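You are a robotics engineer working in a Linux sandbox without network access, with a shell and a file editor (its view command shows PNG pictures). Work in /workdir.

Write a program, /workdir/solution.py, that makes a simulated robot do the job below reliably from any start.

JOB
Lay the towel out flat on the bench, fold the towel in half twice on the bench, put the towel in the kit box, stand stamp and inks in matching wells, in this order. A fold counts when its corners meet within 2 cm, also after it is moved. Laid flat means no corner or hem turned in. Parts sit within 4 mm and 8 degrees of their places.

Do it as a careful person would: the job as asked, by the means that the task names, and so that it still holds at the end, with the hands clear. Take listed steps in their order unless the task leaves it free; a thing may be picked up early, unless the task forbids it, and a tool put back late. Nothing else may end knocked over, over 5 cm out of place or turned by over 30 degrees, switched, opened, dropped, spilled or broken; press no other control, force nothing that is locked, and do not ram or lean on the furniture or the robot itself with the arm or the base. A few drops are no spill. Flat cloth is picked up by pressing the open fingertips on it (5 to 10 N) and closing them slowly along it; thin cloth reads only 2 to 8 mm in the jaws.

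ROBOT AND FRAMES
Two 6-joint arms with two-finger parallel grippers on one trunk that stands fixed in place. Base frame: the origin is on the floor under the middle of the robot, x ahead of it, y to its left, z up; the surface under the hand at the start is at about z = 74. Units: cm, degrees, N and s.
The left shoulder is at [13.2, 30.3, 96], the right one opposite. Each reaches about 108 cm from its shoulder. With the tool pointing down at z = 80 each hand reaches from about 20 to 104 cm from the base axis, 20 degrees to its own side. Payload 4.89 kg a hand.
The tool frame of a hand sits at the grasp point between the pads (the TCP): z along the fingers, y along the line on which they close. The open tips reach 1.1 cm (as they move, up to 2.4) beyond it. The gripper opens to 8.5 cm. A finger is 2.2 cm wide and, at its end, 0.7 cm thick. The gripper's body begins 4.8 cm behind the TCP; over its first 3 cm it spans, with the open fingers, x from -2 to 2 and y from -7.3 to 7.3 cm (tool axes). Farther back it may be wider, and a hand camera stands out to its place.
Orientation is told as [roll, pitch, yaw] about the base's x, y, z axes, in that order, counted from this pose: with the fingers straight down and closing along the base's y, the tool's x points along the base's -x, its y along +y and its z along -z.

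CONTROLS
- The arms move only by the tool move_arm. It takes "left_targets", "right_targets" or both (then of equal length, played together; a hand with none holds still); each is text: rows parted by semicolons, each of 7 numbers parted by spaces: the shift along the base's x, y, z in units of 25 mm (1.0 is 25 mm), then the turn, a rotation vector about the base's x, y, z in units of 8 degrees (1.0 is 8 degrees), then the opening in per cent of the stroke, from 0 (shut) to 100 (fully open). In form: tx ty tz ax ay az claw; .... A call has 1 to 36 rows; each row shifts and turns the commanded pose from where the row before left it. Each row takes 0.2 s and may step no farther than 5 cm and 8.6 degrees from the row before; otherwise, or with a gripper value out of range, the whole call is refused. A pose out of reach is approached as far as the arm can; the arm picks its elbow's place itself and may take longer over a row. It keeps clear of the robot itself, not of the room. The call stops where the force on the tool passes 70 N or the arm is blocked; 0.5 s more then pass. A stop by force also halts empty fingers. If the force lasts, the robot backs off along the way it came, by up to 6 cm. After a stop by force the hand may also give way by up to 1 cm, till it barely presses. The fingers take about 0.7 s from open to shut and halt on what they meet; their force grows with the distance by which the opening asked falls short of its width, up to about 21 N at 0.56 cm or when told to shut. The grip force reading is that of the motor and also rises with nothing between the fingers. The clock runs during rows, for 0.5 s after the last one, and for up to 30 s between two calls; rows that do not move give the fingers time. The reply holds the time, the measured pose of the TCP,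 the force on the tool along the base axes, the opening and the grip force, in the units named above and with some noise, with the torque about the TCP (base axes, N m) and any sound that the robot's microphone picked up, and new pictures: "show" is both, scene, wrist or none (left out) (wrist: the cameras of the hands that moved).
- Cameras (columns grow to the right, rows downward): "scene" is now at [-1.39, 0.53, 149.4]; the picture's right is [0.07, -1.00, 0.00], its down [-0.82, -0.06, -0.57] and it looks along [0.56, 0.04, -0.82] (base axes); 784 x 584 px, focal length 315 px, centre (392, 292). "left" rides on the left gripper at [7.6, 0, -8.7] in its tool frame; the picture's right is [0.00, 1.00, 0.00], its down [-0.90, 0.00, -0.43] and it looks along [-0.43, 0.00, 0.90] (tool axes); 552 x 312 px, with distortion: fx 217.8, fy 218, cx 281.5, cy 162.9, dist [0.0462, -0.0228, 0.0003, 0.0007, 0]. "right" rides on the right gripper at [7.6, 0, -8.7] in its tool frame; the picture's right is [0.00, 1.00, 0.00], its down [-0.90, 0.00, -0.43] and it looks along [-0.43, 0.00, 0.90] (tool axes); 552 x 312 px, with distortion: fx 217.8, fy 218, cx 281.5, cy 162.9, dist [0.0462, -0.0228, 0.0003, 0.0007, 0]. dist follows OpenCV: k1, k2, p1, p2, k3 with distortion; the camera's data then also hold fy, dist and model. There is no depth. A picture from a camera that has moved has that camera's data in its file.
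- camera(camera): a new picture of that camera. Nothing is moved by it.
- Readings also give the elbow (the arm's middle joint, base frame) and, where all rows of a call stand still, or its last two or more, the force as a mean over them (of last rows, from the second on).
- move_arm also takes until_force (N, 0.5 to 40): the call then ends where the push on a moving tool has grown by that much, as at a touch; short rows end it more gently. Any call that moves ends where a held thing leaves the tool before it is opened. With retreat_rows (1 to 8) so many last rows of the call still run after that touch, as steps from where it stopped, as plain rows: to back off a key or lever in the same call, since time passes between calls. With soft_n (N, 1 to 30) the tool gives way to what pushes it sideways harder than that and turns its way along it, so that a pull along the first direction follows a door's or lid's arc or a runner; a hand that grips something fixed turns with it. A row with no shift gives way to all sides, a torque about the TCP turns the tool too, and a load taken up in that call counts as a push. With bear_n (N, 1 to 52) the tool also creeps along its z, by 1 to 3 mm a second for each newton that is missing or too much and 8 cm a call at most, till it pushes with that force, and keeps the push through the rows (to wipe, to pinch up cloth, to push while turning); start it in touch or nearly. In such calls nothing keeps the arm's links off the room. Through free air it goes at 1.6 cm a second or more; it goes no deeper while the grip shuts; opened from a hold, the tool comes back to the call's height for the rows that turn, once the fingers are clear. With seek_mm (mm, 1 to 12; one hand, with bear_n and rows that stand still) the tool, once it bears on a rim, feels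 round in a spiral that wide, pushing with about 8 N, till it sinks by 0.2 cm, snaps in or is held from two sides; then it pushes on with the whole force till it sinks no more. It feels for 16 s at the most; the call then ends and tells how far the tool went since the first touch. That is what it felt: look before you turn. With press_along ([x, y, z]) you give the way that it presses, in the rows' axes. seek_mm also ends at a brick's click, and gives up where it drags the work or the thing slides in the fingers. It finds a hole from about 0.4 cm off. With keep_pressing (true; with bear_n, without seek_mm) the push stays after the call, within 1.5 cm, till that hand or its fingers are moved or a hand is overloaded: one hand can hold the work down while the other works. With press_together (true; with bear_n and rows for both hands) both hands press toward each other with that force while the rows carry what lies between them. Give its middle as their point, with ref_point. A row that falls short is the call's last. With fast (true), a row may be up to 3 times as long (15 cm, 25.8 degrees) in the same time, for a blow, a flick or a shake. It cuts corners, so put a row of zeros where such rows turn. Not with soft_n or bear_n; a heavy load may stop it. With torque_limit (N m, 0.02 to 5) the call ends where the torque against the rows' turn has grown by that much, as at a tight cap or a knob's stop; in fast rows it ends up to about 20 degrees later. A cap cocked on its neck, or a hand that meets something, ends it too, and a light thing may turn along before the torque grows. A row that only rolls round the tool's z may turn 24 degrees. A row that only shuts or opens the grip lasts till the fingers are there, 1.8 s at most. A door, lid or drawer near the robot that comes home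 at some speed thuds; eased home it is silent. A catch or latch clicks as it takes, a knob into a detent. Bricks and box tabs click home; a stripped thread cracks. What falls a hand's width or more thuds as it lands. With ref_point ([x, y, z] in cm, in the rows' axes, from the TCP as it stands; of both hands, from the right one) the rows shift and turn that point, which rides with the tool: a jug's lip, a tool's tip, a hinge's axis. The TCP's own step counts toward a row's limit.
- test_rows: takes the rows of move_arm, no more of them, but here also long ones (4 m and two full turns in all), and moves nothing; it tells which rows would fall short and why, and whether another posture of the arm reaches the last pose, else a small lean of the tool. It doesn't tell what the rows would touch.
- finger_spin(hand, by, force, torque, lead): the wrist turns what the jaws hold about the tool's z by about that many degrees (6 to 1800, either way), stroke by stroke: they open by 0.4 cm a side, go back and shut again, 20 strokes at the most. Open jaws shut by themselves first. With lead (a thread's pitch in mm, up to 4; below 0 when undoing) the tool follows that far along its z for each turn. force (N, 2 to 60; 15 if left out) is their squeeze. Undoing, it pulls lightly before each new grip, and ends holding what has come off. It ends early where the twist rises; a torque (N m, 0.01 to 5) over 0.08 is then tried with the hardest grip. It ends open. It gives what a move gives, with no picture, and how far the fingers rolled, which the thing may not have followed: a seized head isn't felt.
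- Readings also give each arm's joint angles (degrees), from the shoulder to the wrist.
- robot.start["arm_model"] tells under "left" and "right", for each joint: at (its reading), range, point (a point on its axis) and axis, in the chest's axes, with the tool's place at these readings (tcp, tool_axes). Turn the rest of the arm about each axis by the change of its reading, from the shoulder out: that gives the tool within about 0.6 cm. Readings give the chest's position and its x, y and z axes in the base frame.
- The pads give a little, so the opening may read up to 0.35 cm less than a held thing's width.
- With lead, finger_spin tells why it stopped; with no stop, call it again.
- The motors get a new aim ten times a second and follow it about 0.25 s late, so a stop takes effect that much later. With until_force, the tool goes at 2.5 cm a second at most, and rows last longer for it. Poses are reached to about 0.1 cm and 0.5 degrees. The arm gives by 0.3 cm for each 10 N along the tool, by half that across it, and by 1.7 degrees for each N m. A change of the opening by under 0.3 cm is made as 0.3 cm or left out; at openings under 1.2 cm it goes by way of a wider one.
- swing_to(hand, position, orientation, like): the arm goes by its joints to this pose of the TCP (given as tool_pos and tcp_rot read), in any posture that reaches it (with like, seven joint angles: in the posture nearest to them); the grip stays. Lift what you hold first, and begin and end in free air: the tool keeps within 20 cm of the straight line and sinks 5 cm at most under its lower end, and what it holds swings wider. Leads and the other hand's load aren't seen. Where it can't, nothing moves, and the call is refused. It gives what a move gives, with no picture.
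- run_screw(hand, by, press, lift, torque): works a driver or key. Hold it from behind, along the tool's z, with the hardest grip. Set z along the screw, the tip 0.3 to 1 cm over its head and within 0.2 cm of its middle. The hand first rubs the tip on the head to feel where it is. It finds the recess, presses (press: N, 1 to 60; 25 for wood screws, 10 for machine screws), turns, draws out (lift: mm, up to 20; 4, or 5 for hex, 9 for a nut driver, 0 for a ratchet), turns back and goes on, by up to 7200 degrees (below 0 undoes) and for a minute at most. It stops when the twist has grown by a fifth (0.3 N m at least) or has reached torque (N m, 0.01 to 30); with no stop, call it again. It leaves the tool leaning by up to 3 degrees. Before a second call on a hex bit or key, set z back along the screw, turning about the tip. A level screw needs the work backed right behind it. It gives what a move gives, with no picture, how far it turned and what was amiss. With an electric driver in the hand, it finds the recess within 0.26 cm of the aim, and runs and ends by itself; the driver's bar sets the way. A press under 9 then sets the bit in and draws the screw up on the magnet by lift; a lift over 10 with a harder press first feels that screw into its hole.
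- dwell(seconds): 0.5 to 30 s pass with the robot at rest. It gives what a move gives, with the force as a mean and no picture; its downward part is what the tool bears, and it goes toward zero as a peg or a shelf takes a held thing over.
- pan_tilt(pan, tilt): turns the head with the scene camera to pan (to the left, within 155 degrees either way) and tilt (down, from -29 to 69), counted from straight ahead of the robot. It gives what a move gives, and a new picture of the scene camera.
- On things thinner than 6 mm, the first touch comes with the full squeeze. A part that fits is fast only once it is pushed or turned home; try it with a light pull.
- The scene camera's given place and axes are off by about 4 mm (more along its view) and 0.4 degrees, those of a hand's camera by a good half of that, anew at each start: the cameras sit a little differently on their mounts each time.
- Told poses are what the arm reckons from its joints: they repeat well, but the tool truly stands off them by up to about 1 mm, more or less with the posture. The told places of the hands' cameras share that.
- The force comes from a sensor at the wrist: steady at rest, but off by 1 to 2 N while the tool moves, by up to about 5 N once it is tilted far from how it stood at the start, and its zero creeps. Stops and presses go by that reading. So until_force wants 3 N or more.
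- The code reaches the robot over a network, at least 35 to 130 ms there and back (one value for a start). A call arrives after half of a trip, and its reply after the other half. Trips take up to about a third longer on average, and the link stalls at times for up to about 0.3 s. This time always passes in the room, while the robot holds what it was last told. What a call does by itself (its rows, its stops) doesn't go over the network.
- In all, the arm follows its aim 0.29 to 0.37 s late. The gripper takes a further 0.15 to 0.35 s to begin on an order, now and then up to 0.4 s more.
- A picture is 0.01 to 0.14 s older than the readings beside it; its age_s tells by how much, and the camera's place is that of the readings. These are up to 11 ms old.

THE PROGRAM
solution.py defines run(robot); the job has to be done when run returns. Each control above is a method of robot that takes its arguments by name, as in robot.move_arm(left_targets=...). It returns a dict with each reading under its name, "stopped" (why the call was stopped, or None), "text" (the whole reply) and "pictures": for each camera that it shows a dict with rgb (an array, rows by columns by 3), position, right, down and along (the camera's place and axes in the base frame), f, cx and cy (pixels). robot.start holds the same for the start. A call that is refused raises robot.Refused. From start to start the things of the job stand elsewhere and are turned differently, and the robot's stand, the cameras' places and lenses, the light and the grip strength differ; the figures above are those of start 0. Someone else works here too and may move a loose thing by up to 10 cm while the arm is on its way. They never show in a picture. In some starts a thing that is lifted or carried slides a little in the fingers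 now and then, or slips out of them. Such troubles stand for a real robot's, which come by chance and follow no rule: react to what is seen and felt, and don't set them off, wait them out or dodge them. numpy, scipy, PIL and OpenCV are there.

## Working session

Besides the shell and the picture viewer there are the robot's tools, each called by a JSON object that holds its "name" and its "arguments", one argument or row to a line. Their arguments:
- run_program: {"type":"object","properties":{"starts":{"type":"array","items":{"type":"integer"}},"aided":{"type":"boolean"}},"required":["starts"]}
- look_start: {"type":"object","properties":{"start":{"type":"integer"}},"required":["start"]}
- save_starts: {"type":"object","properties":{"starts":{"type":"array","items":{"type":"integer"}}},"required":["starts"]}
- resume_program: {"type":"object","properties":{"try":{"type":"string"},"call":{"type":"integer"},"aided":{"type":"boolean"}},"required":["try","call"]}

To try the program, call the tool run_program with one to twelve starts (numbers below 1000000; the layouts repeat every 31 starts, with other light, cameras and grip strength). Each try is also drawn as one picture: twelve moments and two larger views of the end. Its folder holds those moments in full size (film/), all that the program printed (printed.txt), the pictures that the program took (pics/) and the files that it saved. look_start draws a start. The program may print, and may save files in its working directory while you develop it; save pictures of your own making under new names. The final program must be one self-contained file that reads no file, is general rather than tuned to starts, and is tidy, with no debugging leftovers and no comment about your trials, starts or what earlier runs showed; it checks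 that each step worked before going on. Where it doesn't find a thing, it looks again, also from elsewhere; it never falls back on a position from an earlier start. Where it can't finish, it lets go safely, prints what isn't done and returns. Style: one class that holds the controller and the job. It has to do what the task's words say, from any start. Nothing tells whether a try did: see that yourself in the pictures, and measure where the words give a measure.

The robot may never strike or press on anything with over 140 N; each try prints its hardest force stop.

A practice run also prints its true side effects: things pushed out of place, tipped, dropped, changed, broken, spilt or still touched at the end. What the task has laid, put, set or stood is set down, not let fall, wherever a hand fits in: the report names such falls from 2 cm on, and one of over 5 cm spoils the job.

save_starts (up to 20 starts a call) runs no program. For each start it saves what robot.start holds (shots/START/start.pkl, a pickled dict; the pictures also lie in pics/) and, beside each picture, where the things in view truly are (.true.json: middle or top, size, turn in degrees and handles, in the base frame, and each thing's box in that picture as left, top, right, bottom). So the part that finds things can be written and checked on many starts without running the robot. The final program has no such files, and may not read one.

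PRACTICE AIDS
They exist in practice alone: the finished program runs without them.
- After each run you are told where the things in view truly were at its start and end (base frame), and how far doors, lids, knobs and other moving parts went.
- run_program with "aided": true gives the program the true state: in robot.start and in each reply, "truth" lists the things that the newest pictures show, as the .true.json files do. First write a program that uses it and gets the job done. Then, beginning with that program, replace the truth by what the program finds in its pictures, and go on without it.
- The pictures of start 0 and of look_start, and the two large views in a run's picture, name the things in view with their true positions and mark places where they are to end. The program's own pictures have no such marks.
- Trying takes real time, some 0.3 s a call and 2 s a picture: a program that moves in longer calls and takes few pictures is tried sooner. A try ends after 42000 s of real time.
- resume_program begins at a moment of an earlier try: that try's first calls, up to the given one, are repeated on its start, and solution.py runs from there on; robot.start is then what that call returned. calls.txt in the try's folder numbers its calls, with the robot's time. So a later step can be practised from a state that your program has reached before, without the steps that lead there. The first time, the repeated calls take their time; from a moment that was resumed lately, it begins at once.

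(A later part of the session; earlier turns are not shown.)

{"name": "run_program", "arguments": {
  "starts": [0,2,3,4,7,9,12,16,17,22,26,29],
  "aided": true
}}

```text
start 0: the program ran to its end; ended at 626 s after 263 calls; force stops 0; side effects: none; picture: runs/075_start0/film.png
truly, at the start (base frame, cm): towel middle [58.6, 82.1, 76.2], its own corners [[53.9, 94.4, 74.1], [63.9, 83.2, 74.1], [48.6, 74.0, 74.4], [61.6, 92.4, 74.1]], 18% lying open; bench top [67.3, 15.5, 74.0], turned -90.0 degrees; kit box top [43.8, 23.8, 74.5], turned -90.0 degrees; dot stamp middle [47.8, -0.6, 77.6], turned -175.0 degrees; red ink pot middle [54.4, -0.1, 76.9], turned -85.0 degrees; yellow ink pot middle [41.2, -1.1, 76.9], turned -85.0 degrees; green ink pot middle [34.6, -1.6, 76.9], turned -85.0 degrees; blue ink pot middle [60.9, 0.5, 76.9], turned -85.0 degrees; ink tray middle [47.8, -0.6, 74.5], turned -85.0 degrees; kit box middle [43.8, 20.5, 75.8], turned -90.0 degrees
truly, at the end (base frame, cm): towel middle [79.4, -7.1, 74.4], its own corners [[85.5, -19.6, 74.5], [86.8, -17.6, 75.0], [84.0, -20.5, 75.0], [84.9, -20.2, 74.2]], 26% lying open; bench top [67.3, 15.5, 74.0], turned -90.0 degrees; kit box top [43.8, 23.8, 74.5], turned -90.0 degrees; dot stamp middle [47.8, -0.6, 77.6], turned -175.0 degrees; red ink pot middle [54.4, -0.1, 76.9], turned -85.0 degrees; yellow ink pot middle [41.2, -1.1, 76.9], turned -85.0 degrees; green ink pot middle [34.6, -1.6, 76.9], turned -85.0 degrees; blue ink pot middle [60.9, 0.5, 76.9], turned -85.0 degrees; ink tray middle [47.8, -0.6, 74.5], turned -85.0 degrees; kit box middle [43.8, 20.5, 75.8], turned -90.0 degrees

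start 2: the program ran to its end; ended at 272 s after 123 calls; force stops 0; side effects: none; picture: runs/075_start2/film.png
truly, at the start (base frame, cm): towel middle [64.0, 68.7, 76.2], its own corners [[56.5, 79.6, 74.1], [69.2, 70.8, 74.1], [53.1, 56.8, 74.2], [65.1, 79.3, 74.1]], 17% lying open; bench top [67.3, 10.5, 74.0], turned -90.0 degrees; kit box top [43.8, 18.8, 74.5], turned -90.0 degrees; dot stamp middle [47.8, -6.9, 77.6], turned 179.0 degrees; red ink pot middle [54.1, -6.0, 76.9], turned 98.0 degrees; yellow ink pot middle [41.2, -6.8, 76.9], turned -91.0 degrees; green ink pot middle [34.6, -6.7, 76.9], turned -91.0 degrees; blue ink pot middle [61.0, -7.2, 76.9], turned -91.0 degrees; ink tray middle [47.8, -6.9, 74.5], turned -91.0 degrees; kit box middle [43.8, 15.5, 75.8], turned -90.0 degrees
truly, at the end (base frame, cm): towel middle [78.9, -1.0, 74.2], its own corners [[77.4, 23.3, 74.1], [89.7, -22.4, 74.1], [92.9, -21.6, 74.9], [80.7, 23.4, 75.0]], 52% lying open; bench top [67.3, 10.5, 74.0], turned -90.0 degrees; kit box top [43.8, 18.8, 74.5], turned -90.0 degrees; dot stamp middle [47.8, -6.9, 77.6], turned 179.0 degrees; red ink pot middle [54.1, -6.0, 76.9], turned 98.0 degrees; yellow ink pot middle [41.2, -6.8, 76.9], turned -91.0 degrees; green ink pot middle [34.6, -6.7, 76.9], turned -91.0 degrees; blue ink pot middle [61.0, -7.2, 76.9], turned -91.0 degrees; yellow t-shirt middle [62.0, -47.5, 76.2], its own corners (two of the hem, then the upper outer ends) [[56.9, -49.8, 74.3], [62.4, -46.9, 74.2], [65.2, -53.7, 74.1], [57.6, -36.0, 74.1]], the middle of its top edge [66.5, -44.0, 74.2], 22% lying open

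start 3: the program ran to its end; ended at 446 s after 194 calls; force stops 0; side effects: none; picture: runs/075_start3/film.png
truly, at the start (base frame, cm): towel middle [79.0, 38.4, 76.7], its own corners [[74.9, 51.4, 74.1], [85.2, 40.2, 74.1], [67.4, 31.9, 74.1], [78.8, 51.9, 77.3]], 17% lying open; bench top [82.3, -19.5, 74.0], turned -90.0 degrees; kit box top [58.8, -11.2, 74.5], turned -90.0 degrees; dot stamp middle [59.2, -36.7, 77.8], turned 178.0 degrees; red ink pot middle [67.3, -35.8, 76.9], turned -55.0 degrees; yellow ink pot middle [53.2, -38.3, 76.9], turned -82.0 degrees; green ink pot middle [46.7, -39.2, 76.9], turned -82.0 degrees; blue ink pot middle [72.8, -35.6, 76.9], turned -82.0 degrees; ink tray middle [59.8, -37.4, 74.5], turned -82.0 degrees; kit box middle [58.8, -14.5, 75.8], turned -90.0 degrees
truly, at the end (base frame, cm): towel middle [61.5, 20.5, 75.3], its own corners [[73.7, 14.5, 74.1], [71.8, 10.8, 74.1], [67.0, 21.1, 74.7], [73.5, 25.1, 74.1]], 28% lying open; bench top [82.3, -19.5, 74.0], turned -90.0 degrees; kit box top [58.8, -11.2, 74.5], turned -90.0 degrees; dot stamp middle [59.2, -36.7, 77.8], turned 178.0 degrees; red ink pot middle [67.3, -35.8, 76.9], turned -55.0 degrees; yellow ink pot middle [53.2, -38.3, 76.9], turned -82.0 degrees; green ink pot middle [46.7, -39.2, 76.9], turned -82.0 degrees; blue ink pot middle [72.8, -35.6, 76.9], turned -82.0 degrees; kit box middle [58.8, -14.5, 75.8], turned -90.0 degrees; ink tray middle [59.8, -37.4, 74.5], turned -82.0 degrees

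start 4: the program ran to its end; ended at 258 s after 117 calls; force stops 0; side effects: none; picture: runs/075_start4/film.png
truly, at the start (base frame, cm): towel middle [75.1, 41.6, 76.3], its own corners [[68.3, 52.7, 74.1], [80.9, 44.3, 74.1], [68.9, 32.4, 74.1], [69.4, 52.3, 74.3]], 17% lying open; bench top [87.3, -14.5, 74.0], turned -90.0 degrees; kit box top [63.8, -6.2, 74.5], turned -90.0 degrees; dot stamp middle [68.7, -31.5, 77.6], turned -172.0 degrees; red ink pot middle [75.2, -30.6, 76.9], turned -82.0 degrees; yellow ink pot middle [62.2, -32.4, 76.9], turned -82.0 degrees; green ink pot middle [55.6, -33.3, 76.9], turned -82.0 degrees; blue ink pot middle [81.8, -29.7, 76.9], turned -82.0 degrees; ink tray middle [68.7, -31.5, 74.5], turned -82.0 degrees; kit box middle [63.8, -9.5, 75.8], turned -90.0 degrees
truly, at the end (base frame, cm): towel middle [64.0, 19.8, 74.9], its own corners [[70.7, 30.0, 74.1], [74.3, 29.5, 75.1], [74.3, 13.3, 76.1], [70.2, 21.6, 74.1]], 29% lying open; bench top [87.3, -14.5, 74.0], turned -90.0 degrees; kit box top [63.8, -6.2, 74.5], turned -90.0 degrees; dot stamp middle [68.7, -31.5, 77.6], turned -172.0 degrees; red ink pot middle [75.2, -30.6, 76.9], turned -82.0 degrees; yellow ink pot middle [62.2, -32.4, 76.9], turned -82.0 degrees; green ink pot middle [55.6, -33.3, 76.9], turned -82.0 degrees; blue ink pot middle [81.8, -29.7, 76.9], turned -82.0 degrees; kit box middle [63.8, -9.5, 75.8], turned -90.0 degrees; ink tray middle [68.7, -31.5, 74.5], turned -82.0 degrees

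start 7: the program ran to its end; ended at 651 s after 287 calls; force stops 0; side effects: none; picture: runs/075_start7/film.png
truly, at the start (base frame, cm): towel middle [60.6, 33.3, 76.6], its own corners [[58.7, 46.6, 74.1], [66.7, 32.7, 74.1], [50.8, 26.0, 74.1], [65.0, 42.7, 76.1]], 16% lying open; bench top [77.3, -24.5, 74.0], turned -90.0 degrees; kit box top [53.8, -16.2, 74.5], turned -90.0 degrees; dot stamp middle [56.8, -43.5, 77.6], turned -176.0 degrees; red ink pot middle [63.4, -43.1, 76.9], turned -86.0 degrees; yellow ink pot middle [50.3, -44.0, 76.9], turned -86.0 degrees; green ink pot middle [43.7, -44.4, 76.9], turned -86.0 degrees; blue ink pot middle [70.0, -42.6, 76.9], turned -86.0 degrees; ink tray middle [56.8, -43.5, 74.5], turned -86.0 degrees; kit box middle [53.8, -19.5, 75.8], turned -90.0 degrees; yellow t-shirt middle [72.0, -82.5, 76.2], its own corners (two of the hem, then the upper outer ends) [[67.0, -84.8, 74.3], [72.4, -81.9, 74.2], [75.3, -88.7, 74.1], [67.6, -71.0, 74.1]], the middle of its top edge [76.6, -79.0, 74.2], 22% lying open
truly, at the end (base frame, cm): towel middle [53.0, -16.5, 74.8], its own corners [[64.8, -24.3, 75.5], [64.7, -23.3, 75.2], [62.4, -25.7, 75.2], [64.8, -24.3, 74.6]], 27% lying open; bench top [77.3, -24.5, 74.0], turned -90.0 degrees; kit box top [53.8, -16.2, 74.5], turned -90.0 degrees; dot stamp middle [56.8, -43.5, 77.6], turned -176.0 degrees; red ink pot middle [63.4, -43.1, 76.9], turned -86.0 degrees; yellow ink pot middle [50.3, -44.0, 76.9], turned -86.0 degrees; green ink pot middle [43.7, -44.4, 76.9], turned -86.0 degrees; blue ink pot middle [70.0, -42.6, 76.9], turned -86.0 degrees; kit box middle [53.8, -19.5, 75.8], turned -90.0 degrees; ink tray middle [56.8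, -43.5, 74.5], turned -86.0 degrees

start 9: the program ran to its end; ended at 567 s after 266 calls; force stops 0; side effects: none; picture: runs/075_start9/film.png
truly, at the start (base frame, cm): towel middle [85.5, 32.2, 76.3], its own corners [[83.5, 45.6, 74.1], [91.1, 31.8, 74.1], [71.7, 26.9, 74.1], [89.0, 45.1, 74.7]], 20% lying open; bench top [92.3, -29.5, 74.0], turned -90.0 degrees; kit box top [68.8, -21.2, 74.5], turned -90.0 degrees; dot stamp middle [72.2, -46.4, 77.6], turned -174.0 degrees; red ink pot middle [78.7, -45.6, 76.9], turned -84.0 degrees; yellow ink pot middle [65.6, -47.1, 76.9], turned -84.0 degrees; green ink pot middle [59.1, -47.8, 76.9], turned -84.0 degrees; blue ink pot middle [85.3, -44.9, 76.9], turned -84.0 degrees; kit box middle [68.8, -24.5, 75.8], turned -90.0 degrees; ink tray middle [72.2, -46.4, 74.5], turned -84.0 degrees
truly, at the end (base frame, cm): towel middle [67.8, -24.2, 75.6], its own corners [[52.9, -29.0, 78.6], [54.3, -29.4, 78.9], [57.7, -16.8, 74.7], [58.1, -12.9, 74.6]], 30% lying open; bench top [92.3, -29.5, 74.0], turned -90.0 degrees; kit box top [68.8, -21.2, 74.5], turned -90.0 degrees; dot stamp middle [72.2, -46.4, 77.6], turned -174.0 degrees; red ink pot middle [78.7, -45.6, 76.9], turned -84.0 degrees; yellow ink pot middle [65.6, -47.1, 76.9], turned -84.0 degrees; green ink pot middle [59.1, -47.8, 76.9], turned -84.0 degrees; blue ink pot middle [85.3, -44.9, 76.9], turned -84.0 degrees; kit box middle [68.8, -24.5, 75.8], turned -90.0 degrees; ink tray middle [72.2, -46.4, 74.5], turned -84.0 degrees

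start 12: the program ran to its end; ended at 540 s after 248 calls; force stops 0; side effects: none; picture: runs/075_start12/film.png
truly, at the start (base frame, cm): towel middle [57.1, 67.9, 76.3], its own corners [[51.2, 80.2, 74.1], [62.8, 69.7, 74.1], [49.2, 58.2, 74.5], [58.3, 79.4, 75.4]], 19% lying open; bench top [62.3, 10.5, 74.0], turned -90.0 degrees; kit box top [38.8, 18.8, 74.5], turned -90.0 degrees; dot stamp middle [40.7, -8.0, 77.6], turned -177.0 degrees; red ink pot middle [47.3, -7.6, 76.9], turned -87.0 degrees; yellow ink pot middle [34.1, -8.3, 76.9], turned -87.0 degrees; green ink pot middle [27.5, -8.6, 76.9], turned -87.0 degrees; blue ink pot middle [53.9, -7.3, 76.9], turned -87.0 degrees; kit box middle [38.8, 15.5, 75.8], turned -90.0 degrees; ink tray middle [40.7, -8.0, 74.5], turned -87.0 degrees
truly, at the end (base frame, cm): towel middle [76.4, 23.7, 74.2], its own corners [[59.9, 3.0, 75.7], [59.4, 46.4, 74.9], [93.3, 47.5, 74.3], [90.9, 2.2, 74.1]], 96% lying open; bench top [62.3, 10.5, 74.0], turned -90.0 degrees; kit box top [38.8, 18.8, 74.5], turned -90.0 degrees; dot stamp middle [40.7, -8.0, 77.6], turned -177.0 degrees; red ink pot middle [47.3, -7.6, 76.9], turned -87.0 degrees; yellow ink pot middle [34.1, -8.3, 76.9], turned -87.0 degrees; green ink pot middle [27.5, -8.6, 76.9], turned -87.0 degrees; blue ink pot middle [53.9, -7.3, 76.9], turned -87.0 degrees; kit box middle [38.8, 15.5, 75.8], turned -90.0 degrees; ink tray middle [40.7, -8.0, 74.5], turned -87.0 degrees
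EXC <run_path>.Late

start 16: the program ran to its end; ended at 385 s after 169 calls; force stops 0; side effects: none; picture: runs/075_start16/film.png
truly, at the start (base frame, cm): towel middle [68.4, 85.1, 77.0], its own corners [[62.0, 96.3, 74.1], [74.4, 87.3, 74.1], [59.4, 74.8, 74.1], [69.8, 95.5, 79.1]], 14% lying open; bench top [72.3, 20.5, 74.0], turned -90.0 degrees; kit box top [48.8, 28.8, 74.5], turned -90.0 degrees; dot stamp middle [53.6, 0.7, 77.6], turned 176.0 degrees; red ink pot middle [60.2, 0.2, 76.9], turned -94.0 degrees; yellow ink pot middle [47.0, 1.2, 76.9], turned -94.0 degrees; green ink pot middle [40.4, 1.6, 76.9], turned -94.0 degrees; blue ink pot middle [66.8, -0.2, 76.9], turned -94.0 degrees; ink tray middle [53.6, 0.7, 74.5], turned -94.0 degrees; kit box middle [48.8, 25.5, 75.8], turned -90.0 degrees
truly, at the end (base frame, cm): towel middle [48.1, 28.3, 74.9], its own corners [[59.3, 20.5, 74.7], [59.3, 23.9, 74.9], [59.8, 20.8, 75.0], [57.2, 18.8, 74.8]], 27% lying open; bench top [72.3, 20.5, 74.0], turned -90.0 degrees; kit box top [48.8, 28.8, 74.5], turned -90.0 degrees; dot stamp middle [53.6, 0.7, 77.6], turned 176.0 degrees; red ink pot middle [60.2, 0.3, 76.9], turned -94.0 degrees; yellow ink pot middle [47.0, 1.2, 76.9], turned -94.0 degrees; green ink pot middle [40.4, 1.6, 76.9], turned -94.0 degrees; blue ink pot middle [66.8, -0.2, 76.9], turned -94.0 degrees; kit box middle [48.8, 25.5, 75.8], turned -90.0 degrees; yellow t-shirt middle [67.0, -37.5, 76.2], its own corners (two of the hem, then the upper outer ends) [[61.9, -39.8, 74.3], [67.4, -36.9, 74.2], [70.2, -43.7, 74.1], [62.6, -26.0, 74.1]], the middle of its top edge [71.5, -34.0, 74.2], 22% lying open; ink tray middle [53.6, 0.7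, 74.5], turned -94.0 degrees

start 17: the program ran to its end; ended at 463 s after 200 calls; force stops 0; side effects: none; picture: runs/075_start17/film.png
truly, at the start (base frame, cm): towel middle [94.3, 36.6, 76.5], its own corners [[89.0, 48.9, 74.2], [100.1, 38.1, 74.1], [84.3, 32.8, 74.1], [95.1, 47.9, 77.5]], 19% lying open; bench top [102.3, -19.5, 74.0], turned -90.0 degrees; kit box top [78.8, -11.2, 74.5], turned -90.0 degrees; dot stamp middle [82.3, -36.9, 77.6], turned 173.0 degrees; red ink pot middle [88.9, -37.7, 76.9], turned -97.0 degrees; yellow ink pot middle [75.8, -36.0, 76.9], turned -97.0 degrees; green ink pot middle [69.3, -35.2, 76.9], turned -97.0 degrees; blue ink pot middle [95.2, -37.4, 76.9], turned -163.0 degrees; ink tray middle [82.3, -36.9, 74.5], turned -97.0 degrees; kit box middle [78.8, -14.5, 75.8], turned -90.0 degrees
truly, at the end (base frame, cm): towel middle [77.8, -10.9, 74.8], its own corners [[89.8, -4.2, 75.1], [88.9, -3.5, 75.7], [89.8, -2.8, 74.7], [87.8, -2.5, 74.9]], 26% lying open; bench top [102.3, -19.5, 74.0], turned -90.0 degrees; kit box top [78.8, -11.2, 74.5], turned -90.0 degrees; dot stamp middle [82.3, -36.9, 77.6], turned 173.0 degrees; red ink pot middle [88.9, -37.7, 76.9], turned -97.0 degrees; yellow ink pot middle [75.8, -36.0, 76.9], turned -97.0 degrees; green ink pot middle [69.3, -35.2, 76.9], turned -97.0 degrees; blue ink pot middle [95.2, -37.4, 76.9], turned -163.0 degrees; kit box middle [78.8, -14.5, 75.8], turned -90.0 degrees; ink tray middle [82.3, -36.9, 74.5], turned -97.0 degrees

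start 22: the program ran to its end; ended at 436 s after 185 calls; force stops 0; side effects: none; picture: runs/075_start22/film.png
truly, at the start (base frame, cm): towel middle [74.1, 66.5, 76.9], its own corners [[65.5, 76.5, 74.1], [79.3, 69.9, 74.2], [66.8, 53.8, 74.1], [70.6, 76.8, 79.0]], 16% lying open; bench top [77.3, 10.5, 74.0], turned -90.0 degrees; kit box top [53.8, 18.8, 74.5], turned -90.0 degrees; dot stamp middle [54.7, -8.7, 77.6], turned 175.0 degrees; red ink pot middle [61.3, -9.2, 76.9], turned -95.0 degrees; yellow ink pot middle [48.2, -8.1, 76.9], turned -95.0 degrees; green ink pot middle [41.6, -7.6, 76.9], turned -95.0 degrees; blue ink pot middle [66.9, -8.7, 76.9], turned -12.0 degrees; ink tray middle [54.7, -8.7, 74.5], turned -95.0 degrees; kit box middle [53.8, 15.5, 75.8], turned -90.0 degrees
truly, at the end (base frame, cm): towel middle [53.8, 19.1, 74.9], its own corners [[66.3, 13.0, 74.7], [66.2, 13.2, 74.6], [64.5, 10.0, 74.6], [64.6, 10.9, 75.6]], 27% lying open; bench top [77.3, 10.5, 74.0], turned -90.0 degrees; kit box top [53.8, 18.8, 74.5], turned -90.0 degrees; dot stamp middle [54.7, -8.7, 77.6], turned 175.0 degrees; red ink pot middle [61.3, -9.2, 76.9], turned -95.0 degrees; yellow ink pot middle [48.2, -8.1, 76.9], turned -95.0 degrees; green ink pot middle [41.6, -7.6, 76.9], turned -95.0 degrees; blue ink pot middle [66.9, -8.7, 76.9], turned -12.0 degrees; kit box middle [53.8, 15.5, 75.8], turned -90.0 degrees; yellow t-shirt middle [72.0, -47.5, 76.2], its own corners (two of the hem, then the upper outer ends) [[66.9, -49.8, 74.3], [72.4, -46.9, 74.2], [75.2, -53.7, 74.1], [67.6, -36.0, 74.1]], the middle of its top edge [76.5, -44.0, 74.2], 22% lying open; ink tray middle [54.7, -8.7, 74.5], turned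 -95.0 degrees

start 26: the program ran to its end; ended at 484 s after 207 calls; force stops 0; side effects: none; picture: runs/075_start26/film.png
truly, at the start (base frame, cm): towel middle [58.1, 37.4, 76.6], its own corners [[52.1, 49.3, 74.1], [64.3, 38.7, 74.1], [48.5, 27.5, 74.1], [56.6, 47.9, 75.9]], 17% lying open; bench top [72.3, -19.5, 74.0], turned -90.0 degrees; kit box top [48.8, -11.2, 74.5], turned -90.0 degrees; dot stamp middle [50.6, -39.1, 77.6], turned 180.0 degrees; red ink pot middle [57.2, -39.1, 76.9], turned -90.0 degrees; yellow ink pot middle [43.7, -40.0, 76.9], turned 153.0 degrees; green ink pot middle [37.4, -39.0, 76.9], turned -90.0 degrees; blue ink pot middle [63.8, -39.1, 76.9], turned -90.0 degrees; ink tray middle [50.6, -39.1, 74.5], turned -90.0 degrees; kit box middle [48.8, -14.5, 75.8], turned -90.0 degrees; yellow t-shirt middle [67.0, -77.5, 76.2], its own corners (two of the hem, then the upper outer ends) [[61.9, -79.8, 74.3], [67.4, -76.9, 74.2], [70.2, -83.7, 74.1], [62.6, -66.0, 74.1]], the middle of its top edge [71.5, -74.0, 74.2], 22% lying open
truly, at the end (base frame, cm): towel middle [47.7, -11.8, 75.0], its own corners [[58.9, -21.8, 76.3], [58.3, -16.8, 74.9], [59.1, -15.2, 75.2], [58.9, -20.7, 76.2]], 29% lying open; bench top [72.3, -19.5, 74.0], turned -90.0 degrees; kit box top [48.8, -11.2, 74.5], turned -90.0 degrees; dot stamp middle [50.6, -39.1, 77.6], turned 180.0 degrees; red ink pot middle [57.2, -39.1, 76.9], turned -90.0 degrees; yellow ink pot middle [43.7, -40.0, 76.9], turned 153.0 degrees; green ink pot middle [37.4, -39.0, 76.9], turned -90.0 degrees; blue ink pot middle [63.8, -39.1, 76.9], turned -90.0 degrees; kit box middle [48.8, -14.5, 75.8], turned -90.0 degrees; ink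 tray middle [50.6, -39.1, 74.5], turned -90.0 degrees

start 29: the program ran to its end; ended at 682 s after 280 calls; force stops 0; side effects: none; picture: runs/075_start29/film.png
truly, at the start (base frame, cm): towel middle [75.5, 8.5, 76.5], its own corners [[66.1, 18.9, 74.1], [80.6, 13.0, 74.1], [66.6, -3.4, 74.1], [73.0, 19.3, 76.6]], 18% lying open; bench top [87.3, -54.5, 74.0], turned -90.0 degrees; kit box top [63.8, -46.2, 74.5], turned -90.0 degrees; dot stamp middle [68.6, -71.1, 77.6], turned -175.0 degrees; red ink pot middle [76.4, -71.1, 76.9], turned -84.0 degrees; yellow ink pot middle [62.0, -71.6, 76.9], turned -85.0 degrees; green ink pot middle [55.4, -72.2, 76.9], turned -85.0 degrees; blue ink pot middle [81.7, -70.1, 76.9], turned -85.0 degrees; kit box middle [63.8, -49.5, 75.8], turned -90.0 degrees; ink tray middle [68.6, -71.1, 74.5], turned -85.0 degrees
truly, at the end (base frame, cm): towel middle [62.8, -45.2, 75.0], its own corners [[74.4, -36.6, 74.6], [72.2, -38.1, 75.1], [73.3, -36.7, 75.0], [72.5, -36.0, 76.8]], 26% lying open; bench top [87.3, -54.5, 74.0], turned -90.0 degrees; kit box top [63.8, -46.2, 74.5], turned -90.0 degrees; dot stamp middle [68.6, -71.1, 77.6], turned -175.0 degrees; red ink pot middle [76.4, -71.1, 76.9], turned -84.0 degrees; yellow ink pot middle [62.0, -71.6, 76.9], turned -85.0 degrees; green ink pot middle [55.4, -72.2, 76.9], turned -85.0 degrees; blue ink pot middle [81.7, -70.1, 76.9], turned -85.0 degrees; kit box middle [63.8, -49.5, 75.8], turned -90.0 degrees; ink tray middle [68.6, -71.1, 74.5], turned -85.0 degrees
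```

```bash
cd /workdir && python3 tmp/fl.py 075 | cut -c1-260 | head -60
```

```text
0 20 T 39 Sn 78 i Sf 85 x 21 T 56 Sn 72 i Sf 100(0.7) 100(0.8) 99(1.2) i 100(0.7) 100(0.6) FLAT@432 ||
2 17 T 31 Sn 57 i Sf 99(0.6) 100(0.7) 99(0.7) FLAT@210 ||
3 19 T dx 18 T 41 i Sf 77 T Sf 38 i Sf 99(0.6) 98(0.6) FLAT@315 ||
4 18 T 42 Sn 99(1.1) 99(1.2) 98(1.2) i 99(0.5) FLAT@133 ||
7 17 T 41 Sf 58 i Sf 92(1.3) i Sf 102(1.3) sl 100(1.4) 99(1.8) i i 100(1.6) i 100(1.6) i Sf 100(1.0) 99(1.4) i 100(1.0) i 101(1.0) FLAT@461 ||
9 22 T 41 Sf 56 53 49 Sn 56 i Sf 101(0.9) 101(1.1) 99(1.1) i 101(1.0) 99(1.0) i 101(0.9) 99(0.9) FLAT@369 ||
12 20 T 40 Sn 41 Sn 56 54 i Sf 41 Sf 57 i Sf 91(2.6) i Sf 91(1.9) i Sf
16 15 T 38 Sf 59 i Sf 99(0.5) 99(0.5) 99(0.4) FLAT@186 ||
17 21 T 35 Sn 57 i Sf 98(1.3) 98(1.5) i 98(1.3) i 100(0.9) i 100(0.7) FLAT@277 ||
22 17 T 36 i Sf 74 i Sf 100(0.7) 100(0.7) FLAT@229 ||
26 19 T 40 Sn 45 Sf 58 Sn 99(0.9) 99(0.9) i 99(1.2) i 99(0.7) FLAT@285 ||
29 19 T 37 Sn 64 Sn 55 T Sf 27 T 36 32 T 40 Sf 56 i Sf 101(0.9) 100(1.0) FLAT@462 ||
```

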